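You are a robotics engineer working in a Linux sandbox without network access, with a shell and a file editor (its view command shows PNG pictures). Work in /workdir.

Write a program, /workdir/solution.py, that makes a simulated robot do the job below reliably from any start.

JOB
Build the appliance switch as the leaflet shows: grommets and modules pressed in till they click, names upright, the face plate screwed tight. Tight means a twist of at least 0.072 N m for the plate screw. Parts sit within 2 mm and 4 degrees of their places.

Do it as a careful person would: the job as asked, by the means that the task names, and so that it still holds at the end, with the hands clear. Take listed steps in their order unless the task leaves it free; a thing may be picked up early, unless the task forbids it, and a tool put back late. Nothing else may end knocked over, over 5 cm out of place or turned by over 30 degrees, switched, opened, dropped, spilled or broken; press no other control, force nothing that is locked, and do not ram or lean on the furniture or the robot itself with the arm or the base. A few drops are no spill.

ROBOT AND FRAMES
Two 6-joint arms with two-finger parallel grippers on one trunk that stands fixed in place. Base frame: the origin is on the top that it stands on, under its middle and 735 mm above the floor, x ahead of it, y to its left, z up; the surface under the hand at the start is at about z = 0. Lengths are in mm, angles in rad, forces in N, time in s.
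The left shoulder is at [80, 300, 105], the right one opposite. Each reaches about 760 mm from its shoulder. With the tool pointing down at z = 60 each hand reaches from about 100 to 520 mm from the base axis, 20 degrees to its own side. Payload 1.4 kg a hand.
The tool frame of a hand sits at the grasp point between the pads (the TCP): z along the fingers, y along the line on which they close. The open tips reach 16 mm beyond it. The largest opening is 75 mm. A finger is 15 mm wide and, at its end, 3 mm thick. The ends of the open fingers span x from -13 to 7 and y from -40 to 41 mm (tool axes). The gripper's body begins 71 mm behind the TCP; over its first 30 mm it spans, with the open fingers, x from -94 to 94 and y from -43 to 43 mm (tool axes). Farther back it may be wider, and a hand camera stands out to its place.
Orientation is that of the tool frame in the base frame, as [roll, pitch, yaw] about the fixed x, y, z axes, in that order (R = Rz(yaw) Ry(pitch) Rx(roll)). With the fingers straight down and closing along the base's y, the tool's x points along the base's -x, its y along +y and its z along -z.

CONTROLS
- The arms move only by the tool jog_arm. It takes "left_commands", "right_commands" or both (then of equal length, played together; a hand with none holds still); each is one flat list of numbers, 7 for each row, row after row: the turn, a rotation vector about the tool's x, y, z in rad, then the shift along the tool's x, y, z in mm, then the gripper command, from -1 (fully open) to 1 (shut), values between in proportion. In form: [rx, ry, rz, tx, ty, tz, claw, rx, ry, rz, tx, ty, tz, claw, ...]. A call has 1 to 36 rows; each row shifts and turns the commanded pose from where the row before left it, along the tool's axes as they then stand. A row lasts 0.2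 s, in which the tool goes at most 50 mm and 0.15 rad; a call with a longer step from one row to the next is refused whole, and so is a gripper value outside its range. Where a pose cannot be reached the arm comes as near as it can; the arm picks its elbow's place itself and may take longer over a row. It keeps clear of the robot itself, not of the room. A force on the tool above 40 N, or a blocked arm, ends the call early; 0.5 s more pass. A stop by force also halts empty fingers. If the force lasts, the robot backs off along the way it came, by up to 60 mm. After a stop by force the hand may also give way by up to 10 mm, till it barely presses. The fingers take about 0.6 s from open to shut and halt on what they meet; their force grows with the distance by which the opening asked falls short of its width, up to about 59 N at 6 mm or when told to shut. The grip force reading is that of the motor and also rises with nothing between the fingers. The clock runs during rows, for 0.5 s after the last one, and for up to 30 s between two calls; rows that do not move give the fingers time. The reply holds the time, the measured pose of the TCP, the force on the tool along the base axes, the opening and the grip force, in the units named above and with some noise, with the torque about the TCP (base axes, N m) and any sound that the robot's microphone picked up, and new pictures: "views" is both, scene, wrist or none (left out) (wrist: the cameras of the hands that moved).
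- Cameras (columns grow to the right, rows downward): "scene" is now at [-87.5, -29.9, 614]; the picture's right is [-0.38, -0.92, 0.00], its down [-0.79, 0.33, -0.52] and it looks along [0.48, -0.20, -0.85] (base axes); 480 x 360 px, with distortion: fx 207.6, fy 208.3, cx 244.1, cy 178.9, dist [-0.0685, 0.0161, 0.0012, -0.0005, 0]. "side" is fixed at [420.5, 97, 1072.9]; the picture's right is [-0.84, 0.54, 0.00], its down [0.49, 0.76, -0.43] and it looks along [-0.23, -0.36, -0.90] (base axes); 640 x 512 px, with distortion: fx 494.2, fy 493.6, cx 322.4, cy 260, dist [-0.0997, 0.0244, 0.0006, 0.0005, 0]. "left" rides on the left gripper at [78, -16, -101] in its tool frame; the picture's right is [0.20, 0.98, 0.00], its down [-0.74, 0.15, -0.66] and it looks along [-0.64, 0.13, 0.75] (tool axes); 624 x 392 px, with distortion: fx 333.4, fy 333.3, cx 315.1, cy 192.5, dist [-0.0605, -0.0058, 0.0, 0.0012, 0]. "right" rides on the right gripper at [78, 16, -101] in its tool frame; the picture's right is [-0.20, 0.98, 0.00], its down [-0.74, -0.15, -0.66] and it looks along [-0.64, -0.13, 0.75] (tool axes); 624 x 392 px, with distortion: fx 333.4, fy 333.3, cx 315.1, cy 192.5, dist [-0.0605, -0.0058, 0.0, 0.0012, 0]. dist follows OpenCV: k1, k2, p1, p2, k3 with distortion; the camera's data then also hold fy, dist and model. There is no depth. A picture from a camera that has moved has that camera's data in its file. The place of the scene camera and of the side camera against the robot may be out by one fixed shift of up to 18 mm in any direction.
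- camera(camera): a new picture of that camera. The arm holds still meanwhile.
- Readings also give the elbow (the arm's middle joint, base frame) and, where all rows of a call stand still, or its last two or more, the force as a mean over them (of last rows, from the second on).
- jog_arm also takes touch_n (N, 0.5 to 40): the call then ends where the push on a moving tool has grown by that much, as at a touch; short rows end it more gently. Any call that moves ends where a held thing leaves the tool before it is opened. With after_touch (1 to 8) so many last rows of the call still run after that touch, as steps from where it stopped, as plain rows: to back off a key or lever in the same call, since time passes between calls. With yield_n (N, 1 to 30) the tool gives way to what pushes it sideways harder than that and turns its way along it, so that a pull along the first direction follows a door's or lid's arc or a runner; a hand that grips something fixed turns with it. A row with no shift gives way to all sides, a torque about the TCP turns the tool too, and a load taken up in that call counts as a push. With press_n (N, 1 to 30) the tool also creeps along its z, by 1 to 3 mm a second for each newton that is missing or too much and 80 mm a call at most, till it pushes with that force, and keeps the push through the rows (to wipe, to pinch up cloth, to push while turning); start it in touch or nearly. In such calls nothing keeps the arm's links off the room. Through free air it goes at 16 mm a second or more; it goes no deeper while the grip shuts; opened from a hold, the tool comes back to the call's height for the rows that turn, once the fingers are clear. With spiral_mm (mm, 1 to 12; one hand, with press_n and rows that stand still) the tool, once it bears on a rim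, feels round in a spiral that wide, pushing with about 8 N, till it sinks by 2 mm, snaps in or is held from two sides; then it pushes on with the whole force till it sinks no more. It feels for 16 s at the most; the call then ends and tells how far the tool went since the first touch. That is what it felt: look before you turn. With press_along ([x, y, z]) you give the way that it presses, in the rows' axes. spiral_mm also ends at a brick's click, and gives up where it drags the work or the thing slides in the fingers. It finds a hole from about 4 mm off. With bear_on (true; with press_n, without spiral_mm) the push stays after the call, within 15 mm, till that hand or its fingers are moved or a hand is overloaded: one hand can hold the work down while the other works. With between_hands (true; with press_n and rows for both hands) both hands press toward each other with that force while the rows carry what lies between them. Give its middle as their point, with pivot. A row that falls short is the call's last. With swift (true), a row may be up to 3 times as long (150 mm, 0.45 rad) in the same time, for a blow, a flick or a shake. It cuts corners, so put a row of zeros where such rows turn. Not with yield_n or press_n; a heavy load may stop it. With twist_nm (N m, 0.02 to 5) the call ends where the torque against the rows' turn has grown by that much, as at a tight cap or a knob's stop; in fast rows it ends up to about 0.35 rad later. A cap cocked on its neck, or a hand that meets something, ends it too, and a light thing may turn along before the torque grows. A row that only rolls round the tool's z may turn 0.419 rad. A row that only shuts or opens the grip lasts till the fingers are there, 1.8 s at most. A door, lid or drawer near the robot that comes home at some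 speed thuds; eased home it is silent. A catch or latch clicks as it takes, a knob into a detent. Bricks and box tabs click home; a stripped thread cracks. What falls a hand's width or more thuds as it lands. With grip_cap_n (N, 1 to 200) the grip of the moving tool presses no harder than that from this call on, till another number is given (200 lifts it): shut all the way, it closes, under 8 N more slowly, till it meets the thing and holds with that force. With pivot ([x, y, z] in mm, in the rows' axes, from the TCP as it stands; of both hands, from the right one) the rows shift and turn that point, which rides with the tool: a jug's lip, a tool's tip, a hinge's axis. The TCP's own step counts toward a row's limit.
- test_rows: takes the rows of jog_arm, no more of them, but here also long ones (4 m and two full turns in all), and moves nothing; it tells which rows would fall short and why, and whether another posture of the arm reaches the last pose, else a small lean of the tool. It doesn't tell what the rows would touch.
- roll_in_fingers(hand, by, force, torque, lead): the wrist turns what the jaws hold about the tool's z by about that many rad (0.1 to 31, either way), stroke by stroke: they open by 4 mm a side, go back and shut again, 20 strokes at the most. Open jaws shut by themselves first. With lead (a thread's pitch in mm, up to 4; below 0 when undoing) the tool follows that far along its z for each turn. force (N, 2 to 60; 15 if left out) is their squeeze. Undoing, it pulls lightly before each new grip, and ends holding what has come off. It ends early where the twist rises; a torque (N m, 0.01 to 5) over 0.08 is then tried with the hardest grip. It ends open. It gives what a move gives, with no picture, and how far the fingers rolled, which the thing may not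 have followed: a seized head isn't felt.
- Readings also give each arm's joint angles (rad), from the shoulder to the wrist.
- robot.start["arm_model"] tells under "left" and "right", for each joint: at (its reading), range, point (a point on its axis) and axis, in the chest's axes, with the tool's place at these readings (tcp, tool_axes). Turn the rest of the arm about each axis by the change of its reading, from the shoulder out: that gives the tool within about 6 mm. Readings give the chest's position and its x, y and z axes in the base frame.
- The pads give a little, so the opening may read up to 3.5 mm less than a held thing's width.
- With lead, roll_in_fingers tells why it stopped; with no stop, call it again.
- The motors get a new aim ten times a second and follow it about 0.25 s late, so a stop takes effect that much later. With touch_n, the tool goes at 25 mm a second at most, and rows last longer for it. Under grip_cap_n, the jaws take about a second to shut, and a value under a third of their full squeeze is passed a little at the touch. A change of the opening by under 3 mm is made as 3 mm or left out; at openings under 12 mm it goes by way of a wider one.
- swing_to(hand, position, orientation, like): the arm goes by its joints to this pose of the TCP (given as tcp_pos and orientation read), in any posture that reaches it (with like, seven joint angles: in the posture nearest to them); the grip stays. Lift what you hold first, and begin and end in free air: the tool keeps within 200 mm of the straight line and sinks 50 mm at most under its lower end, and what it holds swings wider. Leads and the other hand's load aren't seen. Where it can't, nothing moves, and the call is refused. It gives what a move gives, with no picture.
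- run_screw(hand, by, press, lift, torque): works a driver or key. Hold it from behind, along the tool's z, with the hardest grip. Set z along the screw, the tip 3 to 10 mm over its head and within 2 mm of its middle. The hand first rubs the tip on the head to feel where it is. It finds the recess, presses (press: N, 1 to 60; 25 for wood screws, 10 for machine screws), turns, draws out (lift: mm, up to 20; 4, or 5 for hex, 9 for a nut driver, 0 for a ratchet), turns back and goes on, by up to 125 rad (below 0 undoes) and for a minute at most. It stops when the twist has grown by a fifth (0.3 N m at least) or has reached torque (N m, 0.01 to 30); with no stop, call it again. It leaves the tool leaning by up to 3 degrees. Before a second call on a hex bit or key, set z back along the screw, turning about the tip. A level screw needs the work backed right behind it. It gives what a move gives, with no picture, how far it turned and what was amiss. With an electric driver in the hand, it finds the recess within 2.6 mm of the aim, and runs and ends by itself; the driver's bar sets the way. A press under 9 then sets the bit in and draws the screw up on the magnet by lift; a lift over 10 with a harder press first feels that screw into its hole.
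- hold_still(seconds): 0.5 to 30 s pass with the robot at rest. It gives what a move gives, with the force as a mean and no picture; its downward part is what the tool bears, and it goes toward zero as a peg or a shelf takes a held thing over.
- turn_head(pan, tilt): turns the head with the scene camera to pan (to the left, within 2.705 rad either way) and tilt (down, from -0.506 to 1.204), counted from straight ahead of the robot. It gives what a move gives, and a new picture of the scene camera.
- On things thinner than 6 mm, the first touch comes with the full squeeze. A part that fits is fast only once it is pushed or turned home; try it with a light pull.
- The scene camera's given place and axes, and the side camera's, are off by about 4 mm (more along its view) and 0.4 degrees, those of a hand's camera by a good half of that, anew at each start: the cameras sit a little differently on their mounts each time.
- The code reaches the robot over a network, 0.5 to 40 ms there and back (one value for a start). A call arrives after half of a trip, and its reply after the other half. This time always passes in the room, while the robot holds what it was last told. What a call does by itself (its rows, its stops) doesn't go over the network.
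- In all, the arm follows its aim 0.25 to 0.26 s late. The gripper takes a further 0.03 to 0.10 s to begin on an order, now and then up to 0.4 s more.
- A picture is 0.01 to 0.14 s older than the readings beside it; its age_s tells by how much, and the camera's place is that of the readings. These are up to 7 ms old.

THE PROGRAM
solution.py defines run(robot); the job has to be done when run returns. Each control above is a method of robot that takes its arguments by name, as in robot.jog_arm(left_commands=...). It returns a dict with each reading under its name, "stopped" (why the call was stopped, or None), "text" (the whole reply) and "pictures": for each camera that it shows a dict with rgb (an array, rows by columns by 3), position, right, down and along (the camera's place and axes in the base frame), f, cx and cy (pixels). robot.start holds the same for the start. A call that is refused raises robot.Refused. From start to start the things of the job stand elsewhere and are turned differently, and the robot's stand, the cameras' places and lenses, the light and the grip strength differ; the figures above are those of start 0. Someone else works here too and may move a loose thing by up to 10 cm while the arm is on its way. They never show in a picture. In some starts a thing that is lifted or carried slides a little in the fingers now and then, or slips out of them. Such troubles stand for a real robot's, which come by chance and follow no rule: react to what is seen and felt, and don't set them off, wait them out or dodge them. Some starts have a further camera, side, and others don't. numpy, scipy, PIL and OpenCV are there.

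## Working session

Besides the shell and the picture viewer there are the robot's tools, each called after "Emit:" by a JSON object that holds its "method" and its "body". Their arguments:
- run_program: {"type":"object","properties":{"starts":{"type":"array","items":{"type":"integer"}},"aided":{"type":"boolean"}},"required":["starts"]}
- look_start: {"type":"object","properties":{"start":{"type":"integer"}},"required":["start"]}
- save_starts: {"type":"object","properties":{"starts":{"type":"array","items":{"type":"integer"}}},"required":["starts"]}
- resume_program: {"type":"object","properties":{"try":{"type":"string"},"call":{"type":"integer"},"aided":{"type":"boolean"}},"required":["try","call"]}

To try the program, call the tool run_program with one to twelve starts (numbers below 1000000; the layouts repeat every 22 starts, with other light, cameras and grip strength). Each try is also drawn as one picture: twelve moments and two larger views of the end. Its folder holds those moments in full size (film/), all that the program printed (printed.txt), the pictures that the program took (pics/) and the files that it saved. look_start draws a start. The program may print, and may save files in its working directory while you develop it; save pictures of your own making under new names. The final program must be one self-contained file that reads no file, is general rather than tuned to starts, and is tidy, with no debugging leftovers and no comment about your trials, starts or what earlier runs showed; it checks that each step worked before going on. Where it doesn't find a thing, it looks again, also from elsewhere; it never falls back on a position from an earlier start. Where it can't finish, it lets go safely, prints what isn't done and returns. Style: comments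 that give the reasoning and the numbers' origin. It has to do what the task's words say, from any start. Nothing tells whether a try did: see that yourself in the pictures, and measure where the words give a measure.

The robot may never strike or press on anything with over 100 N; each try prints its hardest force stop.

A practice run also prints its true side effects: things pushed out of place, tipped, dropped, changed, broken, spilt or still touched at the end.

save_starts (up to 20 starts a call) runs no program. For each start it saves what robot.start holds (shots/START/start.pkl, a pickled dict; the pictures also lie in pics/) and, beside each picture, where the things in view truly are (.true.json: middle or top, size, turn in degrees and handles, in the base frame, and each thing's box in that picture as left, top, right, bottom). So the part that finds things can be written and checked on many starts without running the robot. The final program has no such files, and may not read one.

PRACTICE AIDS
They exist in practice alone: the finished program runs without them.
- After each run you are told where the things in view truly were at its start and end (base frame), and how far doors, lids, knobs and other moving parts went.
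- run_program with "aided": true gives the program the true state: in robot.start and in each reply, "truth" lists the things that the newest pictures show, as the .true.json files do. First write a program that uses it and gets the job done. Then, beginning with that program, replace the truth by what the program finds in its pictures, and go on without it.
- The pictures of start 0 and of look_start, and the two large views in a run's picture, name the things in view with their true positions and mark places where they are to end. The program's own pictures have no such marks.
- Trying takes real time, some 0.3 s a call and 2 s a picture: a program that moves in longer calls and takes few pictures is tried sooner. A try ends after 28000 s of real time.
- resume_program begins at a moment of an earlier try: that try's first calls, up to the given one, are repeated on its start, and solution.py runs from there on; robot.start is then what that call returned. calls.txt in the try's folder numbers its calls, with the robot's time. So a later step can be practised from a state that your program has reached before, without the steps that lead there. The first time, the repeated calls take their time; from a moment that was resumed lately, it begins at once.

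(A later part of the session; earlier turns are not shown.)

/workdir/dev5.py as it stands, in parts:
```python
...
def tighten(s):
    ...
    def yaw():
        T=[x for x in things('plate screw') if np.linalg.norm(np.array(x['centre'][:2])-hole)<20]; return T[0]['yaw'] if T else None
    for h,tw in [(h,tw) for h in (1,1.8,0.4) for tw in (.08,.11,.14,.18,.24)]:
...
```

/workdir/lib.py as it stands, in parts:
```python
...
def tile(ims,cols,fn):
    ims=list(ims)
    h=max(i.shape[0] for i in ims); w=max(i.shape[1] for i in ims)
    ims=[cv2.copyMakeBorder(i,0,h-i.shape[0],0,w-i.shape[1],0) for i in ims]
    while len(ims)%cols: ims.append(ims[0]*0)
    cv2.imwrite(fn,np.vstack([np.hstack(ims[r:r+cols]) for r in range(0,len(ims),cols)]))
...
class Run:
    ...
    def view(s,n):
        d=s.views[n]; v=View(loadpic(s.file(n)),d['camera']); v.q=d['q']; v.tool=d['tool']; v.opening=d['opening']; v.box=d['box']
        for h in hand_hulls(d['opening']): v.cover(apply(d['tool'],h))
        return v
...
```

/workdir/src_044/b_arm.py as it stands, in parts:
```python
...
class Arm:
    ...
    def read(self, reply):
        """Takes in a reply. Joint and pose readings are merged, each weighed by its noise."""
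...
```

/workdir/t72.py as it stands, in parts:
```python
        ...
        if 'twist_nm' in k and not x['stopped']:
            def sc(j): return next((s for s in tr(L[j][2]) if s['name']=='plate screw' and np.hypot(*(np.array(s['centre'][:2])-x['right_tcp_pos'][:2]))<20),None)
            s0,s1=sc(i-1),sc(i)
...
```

```bash
cd /workdir && grep -h "left the tool\|left the fingers" runs/0{2[89],3*,4*}_start*/printed.txt | cut -d: -f1 | sort | uniq -c; ls -d runs/0{2[89],3*,4*}_start* | wc -l; grep -l "left the tool\|left the fingers" runs/0{2[89],3*,4*}_start*/printed.txt | while read f; do echo "$f: $(grep 'left the tool\|left the fingers' $f | cut -c1-45 | tr '\n' '|') $(tail -1 $f | cut -c1-50)"; done | grep -v "screw:"; awk '/== left screw/,0' runs/045_start118/notes.txt | cut -c1-170 | head -90
```

```text
     10 face plate
      1 hob module
      1 left screw
      2 right screw
99
runs/028_start42/printed.txt: face plate: stopped in row 4 (right hand): th| The hand could not be withdrawn: a pose on the way
runs/030_start50/printed.txt: face plate: stopped in row 5 (right hand): th| The switch is built.
runs/033_start68/printed.txt: face plate: stopped in row 4 (right hand): th| _pickle.PicklingError: Can't pickle <class '<run_p
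runs/034_start73/printed.txt: face plate: stopped in row 9 (right hand): th| The switch is built.
runs/034_start81/printed.txt: face plate: stopped in row 15 (right hand): t| The switch is built.
runs/037_start93/printed.txt: face plate: stopped in row 6 (right hand): th| The switch is built.
runs/039_start97/printed.txt: face plate: stopped in row 7 (right hand): th|face plate: stopped in row 17 (right hand): t| The switch is built.
runs/045_start110/printed.txt: face plate: stopped in row 5 (right hand): th| The switch is built.
runs/045_start123/printed.txt: hob module: stopped in row 4 (right hand): th| Stopped: hob module: given up. Not done: hob modul
[575 v152 873s] == left screw call 575
[575 v152 873s]   plan_grasp [ 451. -511.   12.] yaw -42 z [ 0.   -0.39 -0.92] aside 0 open 23 room 2.0
[578 v153 885s]   confirm screw block 0.96/1.0 [ -0.1  -1.7  -0.2 -16.2  -1.5  -1. ] 
[580 v154 886s]   confirm screw block 1.00/0.9 [ -0.7   0.7   0.5 -15.4   2.1  -0.7] 
[589 v155 908s]   confirm screw block 1.00/0.9 [  0.4   1.2   1.1 -17.1   2.    3.3] 
[592 v156 914s]   confirm screw block 1.00/0.9 [  0.1  -0.2   0.2 -15.7   1.7  -0. ] 
[598 v157 919s]   confirm screw block 0.95/0.7 [ -0.4   0.2  -0.8 -13.5  -1.    0.1] 
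[599 v157 920s]   shut_on 7.70 58.10 held [ 4.7 -0.  27.7] off 0.50
[604 v158 929s]   find_held 1.00 n3 [  0.5   0.5  -0.   25.  -34.9   0.1] 7.70
[604 v158 929s]   pick_screw done
[606 v159 934s]   see_box [0.79] [-0.1  0.2  0.4  5.8  1.   0.8]
[608 v160 936s]   see_box [0.63, 0.65, 0.67, 0.48, 0.75, 0.76, 0.49, 0.49] [-0.9 -0.5 -0.1  5.1  6.  -2.2]
[608 v160 936s]   see_entry [ -1.1  -8.5  -1.4 -22.2  49.1   3.1]
[611 v160 942s]   feel_plate [ 1.73 -0.68 -1.44]
[613 v161 944s]   see_box [0.8] [-0.4  0.4  0.7  4.8  1.9  1. ]
[615 v162 947s]   see_box [0.62, 0.75, 0.68, 0.6, 0.75, 0.75, 0.5, 0.59] [-0.3 -0.8  0.8  4.9  0.4 -2.4]
[617 v163 953s]   see_box [0.61, 0.73, 0.68, 0.57, 0.73, 0.73, 0.49, 0.58] [-0.8 -0.6  0.9 -1.7  3.1 -8.2]
[625 v164 976s]   see_box [0.61, 0.63, 0.71, 0.59, 0.75, 0.75, 0.51, 0.58] [-0.8  0.1  0.6  3.6  3.9 -0.3]
[630 v164 993s]   line_up [  2.1   0.7   9.3  15.1 -53.2   3.9] shift [0. 0.]
[632 v165 995s]   see_box [0.61, 0.64, 0.67, 0.56, 0.76, 0.77, 0.58, 0.54] [-1.  -0.2  0.1  2.9  3.7 -1.6]
[632 v165 995s]   see_entry [  0.8   1.   -0.    6.9 -19.6   4. ]
[634 v166 999s]   see_box [0.65, 0.48, 0.54, 0.52, 0.77, 0.75, 0.52, 0.56] [-2.1  0.6 -0.4  5.7  8.8 -2.6]
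[634 v166 999s]   see_entry [  0.7   1.   -0.1   5.6 -21.2   5.2]
[637 v166 1006s]   enter on the rim 0
[637 v166 1006s]   insert done
[639 v167 1007s]   see_box [0.71, 0.71, 0.78, 0.69, 0.78, 0.73, 0.52, 0.55] [-0.7  0.4  0.2  5.3  5.5 -2.2]
[641 v168 1014s]   see_box [0.62, 0.72, 0.66, 0.59, 0.74, 0.74, 0.53, 0.58] [-0.9 -0.8  0.8 -3.9  3.5 -8.4]
[649 v169 1036s]   see_box [0.62, 0.73, 0.66, 0.59, 0.75, 0.75, 0.5, 0.58] [-0.2 -0.8  0.5 -2.8  1.1 -6.9]
[657 v170 1059s]   see_box [0.61, 0.68, 0.71, 0.58, 0.76, 0.76, 0.51, 0.59] [-0.8  0.2  0.8  3.7  4.6 -0.2]
[664 v170 1082s]   line_up [  2.2   1.2   8.   20.6 -48.2   1.2] shift [ 0.12 -0.04]
[666 v171 1083s]   see_box [0.68, 0.63, 0.67, 0.67, 0.74, 0.75, 0.53, 0.55] [-1.3  0.2  0.2  3.3  6.6 -2.8]
[666 v171 1083s]   see_entry [  1.1   1.6  -0.1  12.7 -21.2   6. ]
[668 v172 1088s]   see_box [0.69, 0.51, 0.52, 0.53, 0.74, 0.72, 0.51, 0.55] [-2.2  0.2 -0.3  6.   9.4 -5.1]
[668 v172 1088s]   see_entry [  1.1   1.6  -0.2  12.9 -21.7   5.6]
[671 v172 1094s]   enter on the rim 0
[671 v172 1094s]   insert done
[673 v173 1096s]   see_box [0.8] [-0.5  0.2  0.4  5.2  2.9  0.8]
[678 v174 1107s]   see_box [0.61, 0.7, 0.66, 0.57, 0.76, 0.76, 0.52, 0.6] [-0.8 -0.4  1.  -3.   2.6 -7.3]
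[682 v175 1119s]   see_box [0.61, 0.7, 0.65, 0.56, 0.75, 0.75, 0.53, 0.58] [-0.7 -0.1  1.1 -2.9  2.5 -6.7]
[684 v176 1125s]   see_box [0.59, 0.64, 0.73, 0.57, 0.76, 0.76, 0.6, 0.58] [-0.6  0.1  0.8  2.8  3.  -0.4]
[685 v176 1131s]   line_up [  1.5   1.    7.6  15.1 -46.6  -1.4] shift [-0.16  0.24]
[687 v177 1133s]   see_box [0.58, 0.62, 0.66, 0.62, 0.74, 0.75, 0.59, 0.53] [-1.1 -0.1  0.1  2.1  5.  -1.1]
[687 v177 1133s]   see_entry [  0.6   0.8  -0.2   7.4 -20.5  -0.8]
[689 v178 1137s]   see_box [0.65, 0.42, 0.53, 0.53, 0.76, 0.71, 0.52, 0.56] [-2.3  0.6 -0.4  5.8 10.1 -2.5]
[689 v178 1137s]   see_entry [  0.5   0.8  -0.3   7.7 -23.1   1.2]
[692 v178 1143s]   enter on the rim 0
[692 v178 1143s]   insert done
[694 v179 1145s]   see_box [0.8] [-0.4  0.1  0.4  4.   4.3  0.5]
[697 v180 1151s]   see_box [0.62, 0.69, 0.68, 0.58, 0.76, 0.76, 0.53, 0.6] [-1.1 -0.4  0.9 -3.3  4.  -7.3]
[699 v181 1157s]   see_box [0.62, 0.67, 0.66, 0.57, 0.75, 0.75, 0.52, 0.57] [-0.9 -0.4  0.9 -2.9  3.8 -7.5]
[699 v181 1157s]   line_up [  1.9  -0.3   8.3  21.3 -49.7   3.6] shift [ 0.3  -0.72]
[701 v182 1162s]   see_box [0.61, 0.67, 0.68, 0.56, 0.76, 0.76, 0.58, 0.59] [-1.  -0.4  0.2  1.2  4.7 -2.4]
[701 v182 1162s]   see_entry [  1.5   0.   -0.1   8.9 -22.6  -3.8]
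[703 v183 1167s]   see_box [0.67, 0.5, 0.52, 0.53, 0.75, 0.71, 0.51, 0.58] [-2.1  0.2 -0.4  6.3  9.6 -4.2]
[703 v183 1167s]   see_entry [  1.4   0.1  -0.2   7.5 -21.6  -4.2]
[703 v183 1167s]   !! enter it keeps standing on the rim
[708 v184 1177s]   find_held 1.00 n3 [-0.4  0.   0.1  5.8 21.6  0.1] 7.70
[710 v185 1182s]   see_box [0.8] [0.  0.1 0.4 5.  0.7 2.2]
[712 v186 1184s]   see_box [0.59, 0.66, 0.68, 0.58, 0.77, 0.78, 0.49, 0.53] [-0.9 -0.1 -0.   3.9  5.6 -0.4]
[712 v186 1184s]   see_entry [ -0.6  -8.4  -1.5 -18.   43.4  -1.8]
[715 v186 1190s]   feel_plate [ 1.83 -0.7  -1.5 ]
[717 v187 1192s]   see_box [0.78] [-0.3 -0.1  1.   3.4  1.8 -0.3]
[726 v188 1215s]   see_box [0.63, 0.71, 0.64, 0.56, 0.78, 0.78, 0.6, 0.62] [-0.8 -0.2  0.8  2.4  4.1 -4.6]
[729 v189 1224s]   see_box [0.62, 0.69, 0.69, 0.55, 0.77, 0.77, 0.6, 0.61] [-0.7  0.   0.8  3.4  2.1 -1.3]
[729 v189 1224s]   line_up [  2.7   1.1   8.   10.2 -48.7  -1.7] shift [0.68 0.54]
[731 v190 1229s]   see_box [0.7, 0.64, 0.69, 0.67, 0.76, 0.76, 0.54, 0.56] [-1.1  0.   0.2  3.2  5.2 -3.4]
[731 v190 1229s]   see_entry [  1.7   1.   -0.1   2.6 -19.1   1.1]
[733 v191 1234s]   see_box [0.71, 0.49, 0.53, 0.53, 0.76, 0.71, 0.53, 0.55] [-1.8  1.  -0.3  6.3  7.8 -1.9]
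[733 v191 1234s]   see_entry [  1.7   1.1  -0.1   2.6 -19.7   1.5]
[736 v191 1240s]   enter on the rim 0
[736 v191 1240s]   insert done
[738 v192 1242s]   see_box [0.78] [-0.3  0.2  0.6  3.7  2.2  0.1]
[745 v193 1259s]   see_box [0.6, 0.68, 0.73, 0.57, 0.76, 0.76, 0.58, 0.6] [-0.8 -0.1  0.8  2.5  2.8  0.6]
[753 v194 1281s]   see_box [0.62, 0.69, 0.67, 0.58, 0.76, 0.76, 0.5, 0.59] [-0.6 -0.7  0.4  5.9  2.4 -2.2]
[761 v195 1304s]   see_box [0.59, 0.69, 0.66, 0.58, 0.77, 0.77, 0.51, 0.55] [-0.8 -0.4  0.7  6.2  2.6 -3.8]
[761 v195 1304s]   line_up [  0.7   0.3   7.6   2.3 -49.4   1.3] shift [-0.77 -0.2 ]
[763 v196 1308s]   see_box [0.59, 0.68, 0.66, 0.57, 0.74, 0.74, 0.58, 0.53] [-1.5 -0.4  0.6 -0.7  7.  -8.7]
[763 v196 1308s]   see_entry [ -0.5  -0.8  -2.2  -1.6 -18.4   6. ]
[765 v197 1313s]   see_box [0.59, 0.69, 0.65, 0.54, 0.74, 0.74, 0.49, 0.54] [-1.4 -0.4  0.7 -0.5  4.  -6.2]
[765 v197 1313s]   see_entry [-0.9 -0.5 -9.3 -6.1  6.3  4.6]
[767 v198 1318s]   see_box [0.78] [-2.   0.8 -0.1  6.2  7.8 -3.9]
[767 v198 1318s]   see_entry [ -1.3   0.1 -10.9 -11.4   9.1   4.3]
[772 v198 1323s]   insert done
[772 v198 1323s]   sits True
[772 v198 1323s] == right screw call 772
[772 v198 1323s]   plan_grasp [ 463. -549.   12.] yaw -42 z [ 0.   -0.56 -0.83] aside 0 open 23 room 0.9
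[774 v199 1334s]   confirm screw block 0.96/0.5 [-1.3 -0.6 -0.2 -5.2  7.7 27.6] 
[776 v200 1335s]   confirm screw block 1.00/0.8 [ -0.4   1.2   0.1 -17.8  -4.   -7.6] 
[778 v201 1338s]   confirm screw block 1.00/0.9 [ -0.1   0.5   1.  -18.3  -2.8   0.6] 
[780 v202 1341s]   confirm screw block 0.98/0.9 [  0.1  -0.1   0.  -17.4  -3.8   0.6] 
```

```bash
cd /workdir && awk '/== hob module/,0' runs/045_start123/notes.txt | cut -c1-200 | head -24; tail -22 runs/045_start118/notes.txt | cut -c1-200
```

```text
[280 v77 448s] == hob module call 280
[280 v77 448s]   plan_grasp [ 139. -519.    3.] yaw -64 z [ 0. -0. -1.] aside 0 open 52 room 25.1
[282 v78 452s]   confirm module 0.96/1.0 [ -0.5   0.5   1.  -13.5   8.2   6.2] [0.69 0.32 0.08]
[282 v78 452s]   plan_grasp [ 138. -519.    4.] yaw -64 z [ 0. -0. -1.] aside 0 open 52 room 25.5
[284 v79 454s]   confirm module 0.94/1.0 [ -1.1  -0.2   0.4 -12.7   9.2  -0.1] [0.8  0.37 0.08]
[288 v80 457s]   confirm module 0.94/1.0 [-0.2  0.2  0.8 -7.5  3.8  4.6] [0.79 0.36 0.07]
[290 v81 458s]   confirm module 0.91/1.0 [-0.2 -0.4 -0.3 -4.5  1.  -0.2] [0.84 0.38 0.07]
[291 v81 460s]   shut_on 37.00 51.90 held [ 1.5 -0.  37.7] off -0.49
[292 v81 462s]   !! send stopped in row 4 (right hand): the held thing left the tool; the commanded pose is now the measured one
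[295 v81 465s]   sits False 0.94/1.0 [-0.2  0.2  0.8 -7.5  3.8  4.6]
[332 v99 528s]   !! pick no module is to be found
[333 v99 529s]   sits False 0.50/1.0 [-3.1 -1.4  2.4  6.   0.5  0.9]
[370 v117 597s]   !! pick no module is to be found
[371 v117 598s]   sits False 0.58/1.0 [-2.5 -2.3  2.1 -0.4 -7.6 -2.3]
[408 v135 666s]   !! pick no module is to be found
[409 v135 668s]   sits False 0.59/1.0 [-0.   1.5 -0.2 -1.5  3.2 24.6]
[446 v153 736s]   !! pick no module is to be found
[447 v153 737s]   sits False 0.56/1.0 [ -3.   -0.7   2.8   1.2  -5.9 -27.3]
[484 v171 806s]   !! pick no module is to be found
[485 v171 807s]   sits False 0.55/1.0 [-0.6  0.3  0.9  0.6 -2.5 19. ]
[522 v189 875s]   !! pick no module is to be found
[523 v189 876s]   sits False 0.74/1.0 [-2.5 -0.9  2.9  4.9 -4.9 -3.8]
[560 v207 945s]   !! pick no module is to be found
[561 v207 946s]   sits False 0.60/1.0 [ -1.7  -0.3   1.5   1.5  -4.2 -18.1]
[1945 v487 4226s]   see_box [0.43, 0.58, 0.69, 0.57, 0.67, 0.73, 0.43, 0.61] [ 1.9 -0.4  0.7 -2.6 -3.5 -1.4]
[1953 v488 4249s]   see_box [0.51, 0.58, 0.7, 0.56, 0.72, 0.75, 0.43, 0.65] [ 2.  -0.2  0.8 -1.6  1.4 -0.8]
[1956 v489 4258s]   see_box [0.65, 0.57, 0.68, 0.63, 0.71, 0.7, 0.45, 0.61] [ 2.   0.3  0.5 -0.2 -5.   0.2]
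[1962 v489 4277s]   line_up [  3.5   0.3   6.9 -13.8 -41.1   2.6] shift [1.6  0.29]
[1964 v490 4279s]   see_box [0.68, 0.56, 0.73, 0.72, 0.77, 0.77, 0.58, 0.65] [ 1.4  0.7  0.3  1.4 -1.7  1. ]
[1964 v490 4279s]   see_entry [  4.3   0.1   0.1 -12.1 -22.    2.2]
[1966 v491 4283s]   see_box [0.7, 0.41, 0.52, 0.54, 0.77, 0.58, 0.5, 0.39] [-0.5  0.9 -0.6 -1.6  8.   3.4]
[1966 v491 4283s]   see_entry [  4.1   0.1  -0.3  -6.5 -26.8   2.7]
[1969 v491 4289s]   enter on the rim 0
[1969 v491 4289s]   insert done
[1971 v492 4291s]   see_box [0.68, 0.64, 0.79, 0.7, 0.79, 0.79, 0.47, 0.47] [ 2.4 -0.   0.1 -4.9 -3.9  0.4]
[1980 v493 4317s]   see_box [0.53, 0.58, 0.72, 0.54, 0.75, 0.58, 0.47, 0.37] [ 1.6  0.1  0.6 -1.  -1.5 -1.5]
[1982 v494 4322s]   see_box [0.65, 0.55, 0.72, 0.61, 0.76, 0.76, 0.42, 0.65] [ 1.4  0.5  0.5  1.5 -0.4 -0.9]
[1986 v495 4334s]   see_box [0.59, 0.59, 0.73, 0.58, 0.75, 0.75, 0.53, 0.63] [ 1.9 -0.   0.7 -0.2 -2.5 -3.1]
[1989 v495 4345s]   line_up [  1.   -0.    7.9 -17.4 -46.5   4.2] shift [-0.6   0.28]
[1991 v496 4347s]   see_box [0.56, 0.58, 0.76, 0.57, 0.73, 0.73, 0.57, 0.62] [ 1.6 -0.1  0.5  0.5 -2.  -1.1]
[1991 v496 4347s]   see_entry [ -0.6  -0.2  -4.6 -11.3  -2.8   0.6]
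[1993 v497 4351s]   see_box [0.6, 0.57, 0.73, 0.69, 0.72, 0.72, 0.57, 0.59] [ 1.4  0.3  0.2 -0.6 -0.8  1.6]
[1993 v497 4351s]   see_entry [-0.2 -0.3 -7.5 -9.3  5.1 -0.6]
[1995 v498 4356s]   see_box [0.48, 0.71, 0.55, 0.52, 0.54, 0.69, 0.49, 0.51] [ 0.6 -2.1  0.   2.8  8.1  8.5]
[1995 v498 4356s]   see_entry [  1.    0.1  -7.6 -13.7  -2.3 -13.3]
[2007 v498 4377s]   put_back done
```

```bash
cd /workdir && awk '/== right screw/,0' runs/045_start118/notes.txt | grep -v "see_box\|insert done\|confirm" | awk '/see_entry/{last=$0; next} /on the rim|standing/{print last, "=>", $NF; next} /line_up/{sub(/.*shift/,"shift"); printf "%s ", $0; next} {print}' | sed -E 's/ +/ /g; s/ [0-9]+s\]/]/' | cut -c1-130; cat t81.py; sed -n 1,40p t13.py
```

```text
[772 v198] == right screw call 772
[772 v198] plan_grasp [ 463. -549. 12.] yaw -42 z [ 0. -0.56 -0.83] aside 0 open 23 room 0.9
[785 v203] shut_on 7.70 58.10 held [ 8.2 -0. 25.7] off 0.10
[790 v204] find_held 1.00 n3 [ 0.4 0.1 0.3 10.8 -21.9 0.7] 7.70
[790 v204] pick_screw done
[797 v206] feel_plate [ 1.66 -0.58 -0.92]
shift [0. 0.] [814 v212] see_entry [ 1.2 -0.2 0.3 -3.7 -22.7 -4.7] => 0
shift [-0.41 0.15] [826 v216] see_entry [ 0.8 -0.6 0.3 -13.9 -23.7 -0.8] => 0
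shift [-0.78 0.47] [838 v220] see_entry [ -0.6 0.1 0.1 -7.6 -24.7 1.7] => 0
shift [-0.13 -0.57] [872 v226] see_entry [ 0.8 -1.2 0.1 -11.7 -23.8 -2.3] => rim
[877 v227] find_held 1.00 n3 [-0.4 0.4 0. 21.6 20. -0.5] 7.70
[884 v229] feel_plate [ 1.42 -0.5 -0.76]
shift [0.31 0.68] [896 v234] see_entry [ 0.8 0.2 -0. -11.8 -28.6 -1.6] => 0
shift [-0.87 -0.16] [916 v240] see_entry [ -0.4 -0.2 -0.1 -9.8 -31.3 1.2] => 0
shift [ 1.02 -0.6 ] [937 v246] see_entry [ 2.3 -1.3 -0.1 -7.6 -26.6 -2.7] => 0
shift [-0.12 1.01] [962 v252] see_entry [ 1.5 0.7 -0.2 -8.8 -29.4 1.1] => rim
[967 v253] find_held 1.00 n3 [-0.1 0.2 0.1 12.9 2.7 0.7] 7.70
[974 v255] feel_plate [ 1.72 -0.62 -0.89]
shift [-0.26 -1.16] [1000 v261] see_entry [ 0.5 -1.4 -0. -2.4 -26.4 0.6] => 0
shift [1.24 0.42] [1025 v266] see_entry [ 2.6 0.2 -0.1 -9.1 -25.3 -0.4] => 0
shift [-1.09 0.46] [1044 v271] see_entry [ 0.4 0.1 -0.1 0.8 -22.9 1.9] => 0
shift [ 0.82 -1.36] [1059 v276] see_entry [ 1.2 -1.3 -0.1 -8.9 -21.4 -1. ] => rim
[1064 v277] find_held 1.00 n3 [ 0. 0.3 0.1 17.5 -3.6 0.7] 7.70
[1071 v279] feel_plate [ 2.1 -0.76 -1.04]
shift [0.65 1.35] [1101 v285] see_entry [ 4.5 0.7 -0. -2. -26.5 -3.2] => 0
shift [ 0.07 -0.02] [1123 v291] see_entry [ 1.6 -0.6 -0. -8.6 -24.5 2.9] => 0
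shift [-0.31 0.29] [1149 v297] see_entry [ 1.8 0.1 -0.1 -7.8 -27.4 2.8] => 0
shift [ 0.15 -0.67] [1178 v303] see_entry [ 1.7 -1.7 -0.1 -12.1 -28.4 -5.3] => rim
[1183 v304] find_held 0.96 n3 [-0.1 0.4 0.2 18.9 0.9 0.7] 7.70
[1190 v306] feel_plate [ 2.11 -0.76 -0.99]
shift [0.64 0.56] [1206 v311] see_entry [ 2.2 -0.1 0.1 -5.6 -21.7 -0.1] => 0
shift [-1.03 -0.1 ] [1224 v316] see_entry [ 0.9 -0.3 -0.1 -9.8 -24.2 -1.1] => 0
shift [ 1. -0.59] [1253 v322] see_entry [ 2. -0.8 -0. -4.4 -22.3 1.4] => 0
shift [-0.22 1.04] [1278 v328] see_entry [ 1. 0.5 -0.1 -4.7 -21.9 -3.1] => rim
[1283 v329] find_held 0.96 n3 [ 0. 0.5 0.2 23. -5.8 2. ] 7.70
[1290 v331] feel_plate [ 2.37 -0.88 -1.06]
shift [-0.29 -1.15] [1317 v337] see_entry [ 2.5 -2.1 -0. -6.6 -31.4 -1.1] => 0
shift [1.23 0.43] [1344 v343] see_entry [ 3.2 0. -0.1 -8.5 -29. -1.4] => 0
shift [-1.15 0.48] [1363 v348] see_entry [ 2.7 -0.3 0.1 -2.2 -28. 2.8] => 0
shift [ 0.5 -1.25] [1391 v354] see_entry [ 2.4 -2. -0.3 -9.4 -27.3 -3.2] => rim
[1396 v355] find_held 0.96 n3 [ 0.1 0.7 0.2 24.2 -7.7 0.9] 7.70
[1403 v357] feel_plate [ 2.19 -0.81 -0.9 ]
shift [1.08 1.2 ] [1423 v363] see_entry [ 3. 0.1 -0.2 -7.8 -21.6 -3.6] => 0
shift [ 0.48 -0.17] [1452 v369] see_entry [ 4.4 -0.9 -0.3 -9.1 -24.2 -5.1] => 0
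shift [0.23 0.1 ] [1475 v374] see_entry [ 3.3 -0.5 -0.2 -7.5 -24.9 -2.6] => 0
shift [ 0.49 -0.79] [1498 v380] see_entry [ 2.9 -1.8 -0. -6.7 -25.5 -2.3] => rim
[1503 v381] find_held 0.96 n3 [ -0.1 -0.3 -0.2 -15. 1.2 1. ] 7.70
[1510 v383] feel_plate [ 2.58 -0.96 -1.11]
shift [0.55 0.59] [1537 v389] see_entry [ 4.9 0.7 -0.3 -6.5 -30.5 4.2] => 0
shift [-0.29 -0.37] [1558 v394] see_entry [ 1.4 -0.4 -0.4 -3.7 -29.6 -0.4] => 0
shift [ 1.73 -0.86] [1582 v400] see_entry [ 5.3 -1.4 -0.2 -7.4 -27.1 1.4] => 0
shift [0.04 0.95] [1598 v405] see_entry [ 2.2 0.6 -0.1 -7.8 -28.9 0.4] => rim
[1603 v406] find_held 0.96 n3 [ 0. 0.5 0.3 11.1 1.4 0.4] 7.70
[1610 v408] feel_plate [ 2.21 -0.82 -0.92]
shift [-0.34 -1.13] [1634 v414] see_entry [ 2.5 -1.6 -0.3 -6.8 -23.9 -6.7] => 0
shift [1.73 0.24] [1661 v420] see_entry [ 4. -0.5 -0.3 -10. -19.3 -2. ] => 0
shift [-0.68 0.31] [1686 v426] see_entry [ 0.8 -0.4 -0.2 -6.3 -29. -1.4] => 0
shift [ 0.94 -1.41] [1715 v432] see_entry [ 4.5 -1.8 -0.4 -3.9 -27. -0. ] => rim
[1720 v433] find_held 0.96 n3 [-0. 0.3 0. 13.1 6.5 0.3] 7.70
[1727 v435] feel_plate [ 2.26 -0.82 -0.89]
shift [1.32 1.11] [1757 v441] see_entry [ 4. 0.5 -0.4 -3.2 -22.7 -4.7] => 0
shift [ 0.78 -0.28] [1785 v447] see_entry [ 3. -1.1 -0.3 -9.5 -26.8 -7.6] => 0
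shift [0.3 0.07] [1798 v451] see_entry [ 4. -0.4 -0.3 -3.9 -30.5 -0.2] => 0
shift [ 0.78 -0.89] [1809 v455] see_entry [ 2.9 -1.4 -0.2 -11.2 -28.2 0.6] => rim
[1814 v456] find_held 0.96 n3 [-0. 0.1 0.1 -6.2 -2.6 1. ] 7.70
[1821 v458] feel_plate [ 2.27 -0.85 -0.93]
shift [0.89 0.47] [1854 v464] see_entry [ 5.5 0.2 -0.2 -2.5 -22. -3.9] => 0
shift [-0.49 -0.3 ] [1885 v470] see_entry [ 4. -1.1 -0.3 -3.7 -27.6 -4.4] => 0
shift [ 1.56 -0.8 ] [1899 v474] see_entry [ 5.6 -1.3 -0.2 -2.5 -26.6 -1.3] => 0
shift [0.12 0.92] [1911 v478] see_entry [ 3.3 0.3 -0.3 -11.1 -29.3 -1.7] => rim
[1916 v479] find_held 0.96 n3 [ 0.1 0.2 0.2 0.1 -7.9 1. ] 7.70
[1923 v481] feel_plate [ 2.12 -0.78 -0.85]
shift [ 0.2 -1.33] [1935 v485] see_entry [ 3.3 -2.2 -0.2 -10. -34.6 -1.5] => 0
shift [1.6 0.29] [1966 v491] see_entry [ 4.1 0.1 -0.3 -6.5 -26.8 2.7] => 0
shift [-0.6 0.28] [2007 v498] put_back done
from t13 import *
r=Run(sys.argv[1]); ims=[]
for n in map(int,sys.argv[2:]):
    v=r.view(n); im=(v.image[:,:,::-1]*255).astype(np.uint8); ims.append(cv2.resize(im,None,fx=1.3,fy=1.3,interpolation=cv2.INTER_CUBIC))
tile(ims,2,'v/a.png')
from lib import *
import sys
def truth_at(r,n):
    c=r.views[n]['call']; t=r.log[c-1][2].get('truth') or []
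    return t['things'] if isinstance(t,dict) else t
NM={'oven':'oven','hob':'hob','hood':'hood','boiling':'tap','fridge':'fridge','freezer':'freezer','dishwasher':'dishes','wine':'wine'}
if __name__=='__main__':
  out=[]
  for d in sorted(glob.glob('runs/024_start*'))+sorted(glob.glob('runs/023_start*')):
    r=Run(d)
    for n in range(8,min(len(r.views),125)):
        tt=[x for x in truth_at(r,n) if 'switch module' in x['name'] and x['foot_top_z'][0]<2]
        if not tt or (n>17 and n%2): continue
        v=r.view(n); sh=v.box@inverse(flat(355,-295))
        for x in tt:
            T=sh@flat(*x['centre'][:2],0,np.radians(x['yaw']+90))
            px=v.project(apply(T,(0,0,28)))
            if not v.is_free(px[None])[0]: continue
            if np.linalg.norm(v.camera[:3,3]-T[:3,3])>420: continue
            f=MODULES.fit(v,T)
            if f.match<.8 or f.shown<.6: continue
            c=rocker_colour(v,f.pose)
            if c is None: continue
            high=BEZEL[1]
            faces=[np.median(v.colours(apply(f.pose,[(xx+dx,y,high+z) for dx in(-1.5,1.5) for y in(-5,0,5)])),0) for xx,z in((-9,1.5),(1,3))]
            ends=[v.colours(apply(f.pose,[(xx,y,high) for y in range(-9,10,3)])) for xx in(-16.5,17)]
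            out.append((d,n,NM[x['name'].split()[0]],c,faces,ends,np.linalg.norm(v.camera[:3,3]-T[:3,3])))
    print(d,len(out),flush=True)
  pickle.dump(out,open('col.pkl','wb'))
```

```bash
cd /workdir && cat > t92.py <<'E'
from t13 import *
import re
d=sys.argv[1]; r=Run(d); txt=open(d+'/notes.txt').read(); txt=txt[txt.index('== '+sys.argv[2]):]
rows=[];err=None;sh=None
for l in txt.splitlines()[1:]:
    if '==' in l: break
    m=re.match(r'\[(\d+) v(\d+) \d+s\]\s+(\w+) (.*)',l)
    if not m: continue
    nums=np.array(re.findall(r'-?\d+\.?\d*',m[4]),float)
    if m[3]=='feel_plate': err=nums
    if m[3] in('line_up','see_entry') and err is not None:
        t=r.log[int(m[1])-1][2].get('truth') or []; t=t['things'] if isinstance(t,dict) else t
        s=[x for x in t if x['name']=='plate screw']; p=[x for x in t if x['name']=='face plate']
        if not s or not p: continue
        s=min(s,key=lambda x:np.hypot(*(np.array(x['centre'][:2])-r.log[int(m[1])-1][2]['right_tcp_pos'][:2])))
        if m[3]=='line_up': sh=nums[6:]; first=True; continue
        if first: rows.append((int(m[1]),*sh,*nums[:3],*s['centre'],s['tilt'],*p[0]['centre'][:2])); first=False
R=np.array(rows); np.set_printoptions(suppress=True,precision=1,linewidth=200); print(R[::int(sys.argv[3])]); print(R[-1]); print('true - gap',(R[:,6:8]-R[:,3:5]).mean(0),(R[:,6:8]-R[:,3:5]).std(0))
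print(s)
E
python3 t92.py runs/045_start118 'right screw' 3; python3 - <<'E'
import sys; sys.argv=['']
from t13 import *
r=Run('runs/045_start118'); ims=[]
for n in (204,212,220,496):
    v=r.view(n); im=(v.image[:,:,::-1]*255).astype(np.uint8)[20:220,170:470]; ims.append(cv2.resize(im,None,fx=2.6,fy=2.6,interpolation=cv2.INTER_CUBIC))
tile(ims,2,'v/a.png')
E
```

```text
Traceback (most recent call last):
  File "/workdir/t92.py", line 15, in <module>
    s=min(s,key=lambda x:np.hypot(*(np.array(x['centre'][:2])-r.log[int(m[1])-1][2]['right_tcp_pos'][:2])))
  File "/workdir/t92.py", line 15, in <lambda>
    s=min(s,key=lambda x:np.hypot(*(np.array(x['centre'][:2])-r.log[int(m[1])-1][2]['right_tcp_pos'][:2])))
                                                              ~~~~~~~~~~~~~~~~~~~~~^^^^^^^^^^^^^^^^^
KeyError: 'right_tcp_pos'
```

View /workdir/v/a.png

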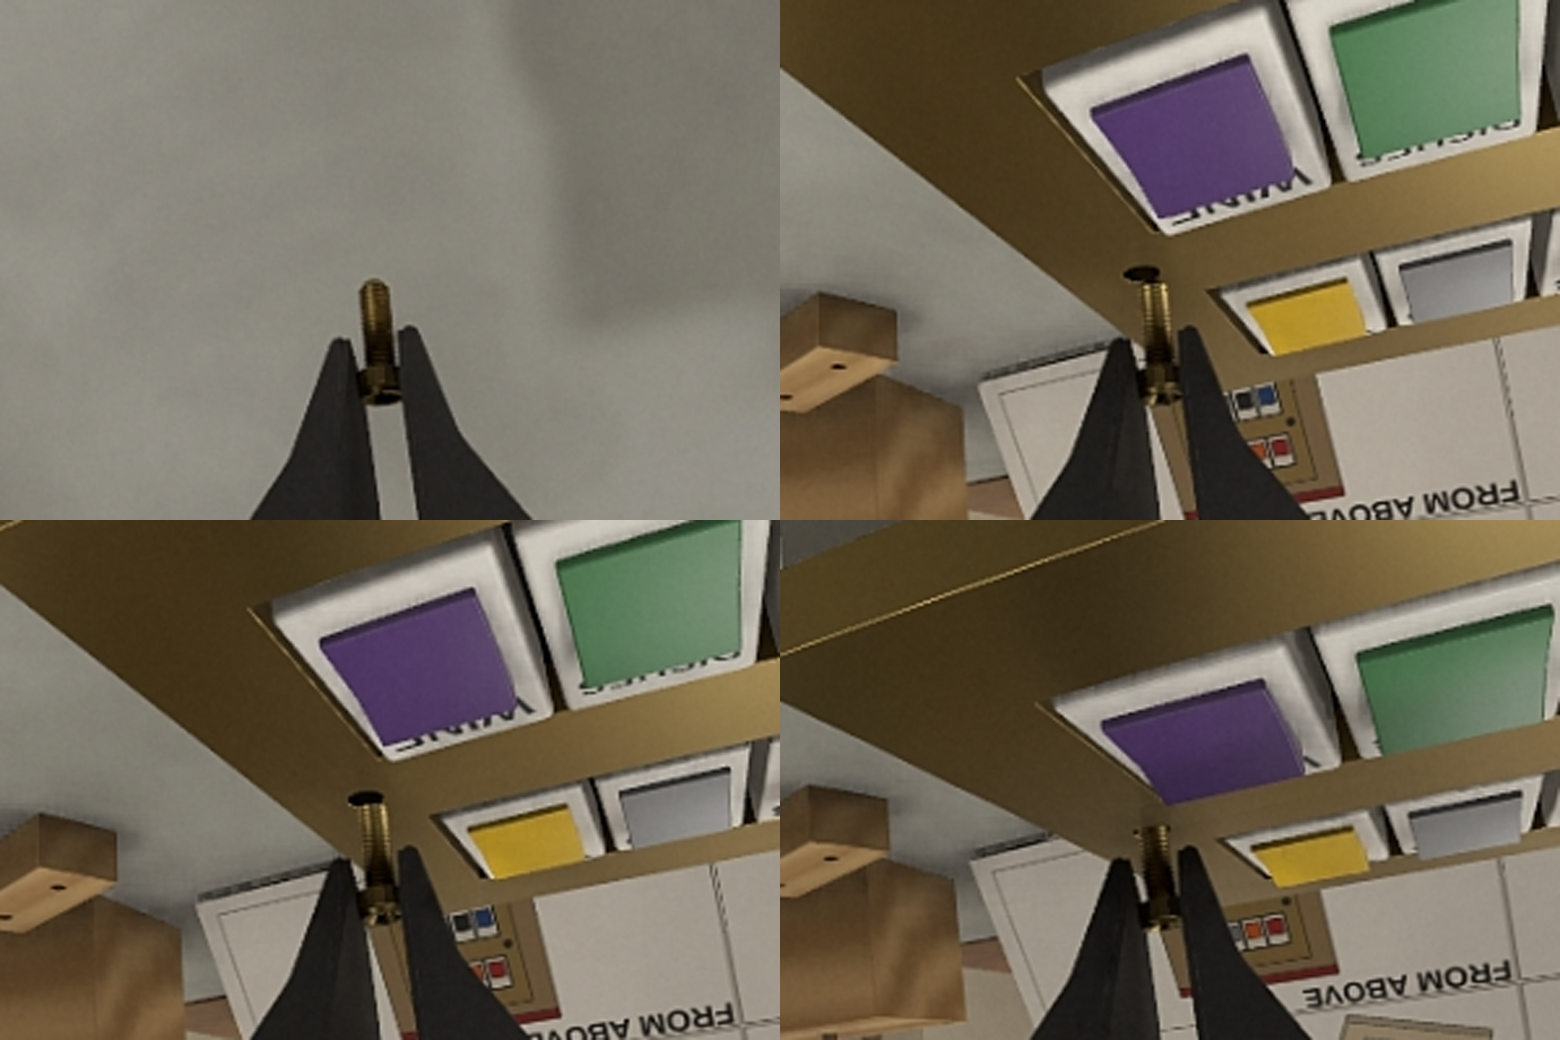

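```bash
cd /workdir && cat lib.py | head -60; cat src/c_vision.py
```

```text
import glob as _g
for _f in sorted(_g.glob('/workdir/src/[a-z]_*.py')): exec(compile(open(_f).read(),_f,'exec'))
import pickle,time,json
np.set_printoptions(suppress=True,precision=2,linewidth=200)
def draw(view,shape,T,sc=2,im=None,col=(0,255,0),front=None):
    if im is None:
        im=(view.image[:,:,::-1]*255).astype(np.uint8).copy(); im[view.free==0]=im[view.free==0]//2+np.array([60,0,0],np.uint8)
        im=cv2.resize(im,None,fx=sc,fy=sc,interpolation=cv2.INTER_CUBIC)
    if shape is None: return im
    i=view.visible(shape,T,front)
    a=view.project(apply(T,shape.points[i]+shape.along[i]*.3));b=view.project(apply(T,shape.points[i]-shape.along[i]*.3))
    for p,q in zip(a,b): cv2.line(im,tuple((((p+.5)*sc-.5)*16).astype(int)),tuple((((q+.5)*sc-.5)*16).astype(int)),col,1,cv2.LINE_AA,4)
    return im
def tile(ims,cols,fn):
    ims=list(ims)
    h=max(i.shape[0] for i in ims); w=max(i.shape[1] for i in ims)
    ims=[cv2.copyMakeBorder(i,0,h-i.shape[0],0,w-i.shape[1],0) for i in ims]
    while len(ims)%cols: ims.append(ims[0]*0)
    cv2.imwrite(fn,np.vstack([np.hstack(ims[r:r+cols]) for r in range(0,len(ims),cols)]))
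class Fake:
    def __init__(s,start): s.start=start; s.pic=start['pictures']['right']
    def camera(s,camera): return {'pictures':{'right':s.pic}}
import glob,os
from geo import loadpic
class Run:
    def __init__(s,d):
        s.d=d if '/' in d else sorted(glob.glob(f'/workdir/runs/{d}*'))[-1]; s.__dict__.update(pickle.load(open(s.d+'/log.pkl','rb')))
    def file(s,n):
        v=s.views[n]; fs=[f for f in sorted(glob.glob(f"{s.d}/pics/*_{v['side']}.png"),key=lambda f:int(os.path.basename(f).split('_')[0])) ]
        return fs[v['k']-1+len(fs)-max(w['k'] for w in s.views if w['side']==v['side'])]
    def view(s,n):
        d=s.views[n]; v=View(loadpic(s.file(n)),d['camera']); v.q=d['q']; v.tool=d['tool']; v.opening=d['opening']; v.box=d['box']
        for h in hand_hulls(d['opening']): v.cover(apply(d['tool'],h))
        return v
def bundle(obs,mk,d,free,rounds=(3,2,2,1.5)):
    """obs: list of [view, guess, spread, front]; mk(d)->Shape"""
    d=dict(d); Ts=[o[1] for o in obs]
    for reach in rounds:
        sh=mk(d); ms=[]
        for o,T in zip(obs,Ts):
            i=o[0].visible(sh,T,o[3]); ms.append((i,*o[0].edges(apply(T,sh.points[i]),sh.along[i]@T[:3,:3].T,reach)))
        for it in range(3):
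            sh=mk(d); shs=[mk({**d,k:d[k]+.01}) for k in free]; nf=len(free); N=nf+6*len(obs); A=1e-3*np.eye(N); b=np.zeros(N); rs=[]
            for k,(o,T,(i,n,m,c)) in enumerate(zip(obs,Ts,ms)):
                f=lambda T,P:((o[0].project(apply(T,P[i]))-m)*n).sum(1)
                r=f(T,sh.points); J=np.zeros((len(r),nf+6)); ix=np.r_[:nf,nf+6*k:nf+6*k+6]
                for a,s2 in enumerate(shs): J[:,a]=(f(T,s2.points)-r)/.01
                for a,e in enumerate([.01]*3+[1e-4]*3): J[:,nf+a]=(f(T@from_step(np.eye(6)[a]*e),sh.points)-r)/e
                w=np.clip((c-.015)/.08,0,1)/(1+(r/(.2*reach))**2)/.16; A[np.ix_(ix,ix)]+=J.T@(J*w[:,None]); b[ix]+=J.T@(w*r); rs.append((i,r))
                p=1/np.square(o[2]); A[ix[nf:],ix[nf:]]+=p; b[ix[nf:]]+=p*to_step(inverse(o[1])@T)
            x=-np.linalg.solve(A,b)
            for a,k in enumerate(free): d[k]+=x[a]
            Ts=[T@from_step(x[nf+6*k:nf+6*k+6]) for k,T in enumerate(Ts)]
    print({k:round(float(d[k]),2) for k in free},'median miss',np.median(abs(np.concatenate([r for i,r in rs]))).round(2))
    return d,Ts
def sheet(obs,Ts,sh,fn,sc,size,cols,n):
    ims=[]
    for o,T in list(zip(obs,Ts))[::max(1,len(obs)//n)][:n]:
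        im=draw(o[0],sh,T,sc,front=o[3]); c=o[0].project(apply(T,sh.points)).mean(0)*sc; ims.append(cv2.getRectSubPix(im,size,(round(c[0]),round(c[1]))))
    tile(ims,cols,fn)


# ---------------------------------------------------------------------------------------------
# Seeing: shapes are lists of edge points, laid over a picture and fitted to its edges
# ---------------------------------------------------------------------------------------------

class Shape:
    """Points on a thing's edges with the edges' directions, and the blocks that may hide them."""

    def __init__(self, *parts):
        self.points, self.along, self.facing = (np.zeros((0, 3)) for _ in range(3))
        self.blocks = []                            # (pose, half size)
        for shape, T in parts:
            self.add(apply(T, shape.points), shape.along @ T[:3, :3].T, shape.facing @ T[:3, :3].T)
            self.blocks += [(T @ B, half) for B, half in shape.blocks]

    def add(self, points, along, facing=(0, 0, 0)):
        self.points = np.vstack([self.points, points])
        self.along = np.vstack([self.along, np.broadcast_to(along, points.shape)])
        self.facing = np.vstack([self.facing, np.broadcast_to(facing, points.shape)])

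    def line(self, a, b, count, trim=1.5, facing=(0, 0, 0)):
        """The ends are left out: corners are rounded and blurred."""
        a, b = np.array(a, float), np.array(b, float)
        length = np.linalg.norm(b - a)
        way, piece = (b - a) / length, (length - 2 * trim) / count
        self.add(a + np.outer(trim + (np.arange(count) + 0.5) * piece, way), way * piece, facing)

    def rectangle(self, x, y, z, half_x, half_y, spacing):
        corners = [(x + a * half_x, y + b * half_y, z) for a, b in ((-1, -1), (1, -1), (1, 1), (-1, 1))]
        for a, b, half in zip(corners, corners[1:] + corners[:1], (half_x, half_y) * 2):
            self.line(a, b, max(2, round(2 * half / spacing)))

    def circle(self, x, y, z, radius, count, front_only=False):
        angle = np.arange(count) * 2 * np.pi / count
        out = np.c_[np.cos(angle), np.sin(angle), np.zeros(count)]
        self.add(np.array([x, y, z]) + radius * out, np.cross([0, 0, 0.3 * radius], out), out * front_only)

    def block(self, xs, ys, zs):
        spans = np.array([xs, ys, zs], float)
        self.blocks.append((pose(spans.mean(1)), abs(spans[:, 1] - spans[:, 0]) / 2))

    def hides(self, points, eye):
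        """Which points lie behind a block. Blocks are taken 0.15 mm smaller to spare their edges."""
        hidden = np.zeros(len(points), bool)
        for B, half in self.blocks:
            back = inverse(B)
            start = apply(back, points)
            ray = apply(back, eye) - start + 1e-9
            a, b = (0.15 - half - start) / ray, (half - 0.15 - start) / ray
            hidden |= np.maximum(np.minimum(a, b).max(1), 0) < np.minimum(np.maximum(a, b).min(1), 1)
        return hidden

    def seen_from(self, eye):
        return ~self.hides(self.points, eye) & (((eye - self.points) * self.facing).sum(1) >= 0)


class View:
    """A picture, the camera's pose, and what stands in front of the things."""

    def __init__(self, picture, camera):
        self.image = picture["rgb"].astype(np.float32) / 255
        self.focal = np.array([picture["f"], picture.get("fy", picture["f"])])
        self.centre = np.array([picture["cx"], picture["cy"]])
        self.lens = np.array(picture.get("dist", np.zeros(5)), float)
        self.camera = camera
        self.free = np.ones(self.image.shape[:2], np.uint8)

    def pixels(self, points):
        """Where points given in the camera's frame show (OpenCV's lens model)."""
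        xy = points[..., :2] / np.maximum(points[..., 2:], 1.0)
        x, y = xy[..., :1], xy[..., 1:]
        r2 = np.minimum(x * x + y * y, 2.5)         # the model folds back far outside the picture
        k1, k2, p1, p2, k3 = self.lens
        skew = np.concatenate([2 * p1 * x * y + p2 * (r2 + 2 * x * x),
                               p1 * (r2 + 2 * y * y) + 2 * p2 * x * y], -1)
        return (xy * (1 + r2 * (k1 + r2 * (k2 + r2 * k3))) + skew) * self.focal + self.centre

    def project(self, points):
        return self.pixels(apply(inverse(self.camera), points))

    def cover(self, points, margin=3):
        """Marks the outline of these points, grown by margin pixels, as not to be used."""
        hull = cv2.convexHull(np.clip(self.project(points), -3000, 3000).round().astype(np.int32))
        cv2.fillConvexPoly(self.free, hull, 0)
        cv2.polylines(self.free, [hull], True, 0, 2 * margin)

    def show_brass(self):
        """Redraws the picture with brass light and all that is grey dark, the fingers included.
        The ratio of yellow to blue is free of the shades and highlights that hide brass's outline."""
        logs = np.log(cv2.GaussianBlur(self.image, (0, 0), 0.6) + 0.02)
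        yellow = cv2.morphologyEx(logs[..., :2].mean(2) - logs[..., 2], cv2.MORPH_CLOSE, np.ones((5, 5), np.uint8))
        self.image = np.dstack([np.clip(yellow - np.percentile(yellow, 25), 0, 0.4) + 0.3] * 3).astype(np.float32)
        self.free[:] = 1

    def is_free(self, pixels, border=3):
        u, v = np.moveaxis(np.clip(pixels, -1, 9999).round().astype(int), -1, 0)
        rows, columns = self.free.shape
        inside = (u >= border) & (u < columns - border) & (v >= border) & (v < rows - border)
        return inside & (self.free[v * inside, u * inside] > 0)

    def sample(self, pixels):
        grid = pixels.reshape(len(pixels), -1, 2).astype(np.float32)
        values = cv2.remap(self.image, grid, None, cv2.INTER_CUBIC, borderMode=cv2.BORDER_REPLICATE)
        return values.reshape(*pixels.shape[:-1], 3)

    def colours(self, points):
        """The colours at those of the points that show."""
        pixels = self.project(points)
        return self.sample(pixels)[self.is_free(pixels)]

    def visible(self, shape, T, front=None):
        """The numbers of the shape's points that show, with the shape at T."""
        eye, points = self.camera[:3, 3], apply(T, shape.points)
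        shown = self.is_free(self.project(points)) & shape.seen_from(apply(inverse(T), eye))
        if front is not None:
            shown &= ~front.hides(points, eye)
        return np.nonzero(shown)[0]

    def edges(self, points, along, reach):
        """For each edge point: the normal, the nearest clear edge within reach pixels along that
        normal, and that edge's contrast."""
        pixels = self.project(points)
        tangent = self.project(points + along / 2) - self.project(points - along / 2)
        normal = tangent[:, ::-1] * [1, -1] / (np.linalg.norm(tangent, axis=1, keepdims=True) + 1e-9)
        steps = np.arange(-reach - 1.5, reach + 1.51, 0.5)
        profile = self.sample(pixels[:, None, None] + normal[:, None, None] * steps[:, None, None]
                              + tangent[:, None, None] * np.linspace(-0.4, 0.4, 5)[:, None]).mean(2)
        slope = np.linalg.norm(profile[:, 2:] - profile[:, :-2], axis=2)
        peak = (slope[:, 1:-1] > slope[:, :-2]) & (slope[:, 1:-1] >= slope[:, 2:])
        contrast = peak * slope[:, 1:-1] / (np.linalg.norm(profile[:, 2:-2], axis=2) + 0.1)
        steps = steps[2:-2]
        best = (np.minimum(contrast, 0.2) * np.exp(-0.5 * (steps / (0.6 * reach)) ** 2)).argmax(1)
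        each = np.arange(len(points))
        a, b, c = (slope[each, best + k] for k in range(3))
        shift = steps[best] + 0.25 * (a - c) / np.minimum(a - 2 * b + c, -1e-6)   # parabola's top
        return normal, pixels + normal * np.clip(shift, -reach, reach)[:, None], contrast[each, best]


class Fit:
    """A shape fitted to a view's edges, starting from a guess.

    spread holds the guess's standard deviations (three shifts, three turns, the shape's axes).
    The result: pose; known, the inverse covariance that the edges alone give; shown, the share of
    the shape's edge points that are in view; match, the share of those that lie on an edge.
    """

    def __init__(self, view, shape, guess, spread, reaches=(6, 4, 3, 2), front=None):
        self.pose, self.known, self.match = guess, np.zeros((6, 6)), 0.0
        prior = np.diag(1 / np.square(spread))
        nudges = np.array([0.01] * 3 + [1e-4] * 3)
        for reach in reaches:
            shown = view.visible(shape, self.pose, front)
            eye = apply(inverse(self.pose), view.camera[:3, 3])
            self.shown = len(shown) / max(1, shape.seen_from(eye).sum())
            if len(shown) < 6:
                self.match = 0.0
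                return
            points = shape.points[shown]
            normal, found, contrast = view.edges(apply(self.pose, points),
                                                 shape.along[shown] @ self.pose[:3, :3].T, reach)

            def misses(T):
                return ((view.project(apply(T, points)) - found) * normal).sum(1)

            for _ in range(3):
                miss = misses(self.pose)
                J = np.transpose([misses(self.pose @ from_step(step)) - miss
                                  for step in np.diag(nudges)]) / nudges
                # An edge is good to about 0.4 px; faint and far-off ones count for less.
                weight = np.clip((contrast - 0.015) / 0.08, 0, 1) / (1 + (miss / (0.2 * reach)) ** 2) / 0.4 ** 2
                self.known = J.T @ (J * weight[:, None])
                pull = J.T @ (weight * miss) + prior @ to_step(inverse(guess) @ self.pose)
                self.pose = self.pose @ from_step(-np.linalg.solve(self.known + prior, pull))
            self.match = np.mean((abs(misses(self.pose)) < 0.9) & (contrast > 0.025))


def search(view, shape, around, radius, yaws, cell=1.5, count=1, least=0.15):
    """Tries the shape at all places within radius of a pose, in that pose's plane, and turned by
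    all yaws. Gives the best places' (score, pose), where 1 is an edge under every point.

    The picture is redrawn as seen from above for each height at which the shape has level edges.
    Edge directions are kept as complex numbers of twice their angle, so that dark-to-light and
    light-to-dark agree and crossing edges count against a place.
    """
    level = abs(shape.along[:, 2]) < 0.3 * np.linalg.norm(shape.along, axis=1)
    points, along = shape.points[level], shape.along[level]
    heights = np.round(points[:, 2] / cell) * cell
    rim, half = int(np.linalg.norm(points[:, :2], axis=1).max() / cell) + 1, int(radius / cell)
    steps, size = np.arange(-half - rim, half + rim + 1) * cell, 2 * half + 1
    fields = {}
    for height in set(heights):
        pixels = view.project(apply(around, np.stack(np.broadcast_arrays(steps[:, None], steps, height), -1)))
        top = cv2.GaussianBlur(np.sqrt(np.maximum(view.sample(pixels), 0)), (0, 0), 0.7)
        slope = (cv2.Sobel(top, -1, 0, 1) + 1j * cv2.Sobel(top, -1, 1, 0)).astype(np.complex64)
        field = (slope ** 2).sum(2) / ((abs(slope) ** 2).sum(2) + 0.15 ** 2) * view.is_free(pixels)
        fields[height] = ndimage.gaussian_filter(field, 0.6)
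    eye = apply(inverse(around), view.camera[:3, 3])
    scores = np.zeros((len(yaws), size, size), np.float32)
    for score, yaw in zip(scores, yaws):
        seen = shape.seen_from(apply(flat(yaw=-yaw), eye))[level]
        cells = np.round(apply(flat(yaw=yaw), points[seen])[:, :2] / cell).astype(int) + rim
        phases = -np.exp(-2j * (np.arctan2(along[seen, 1], along[seen, 0]) + yaw)) / seen.sum()
        for (i, j), height, phase in zip(cells, heights[seen], phases.astype(np.complex64)):
            score += (fields[height][i:i + size, j:j + size] * phase).real
    best = scores.max(0)
    peaks = np.argwhere((best == ndimage.maximum_filter(best, int(16 / cell) | 1)) & (best > least))
    return [(best[i, j], around @ flat((i - half) * cell, (j - half) * cell, 0, yaws[scores[:, i, j].argmax()]))
            for i, j in sorted(peaks, key=lambda peak: -best[tuple(peak)])[:count]]
```

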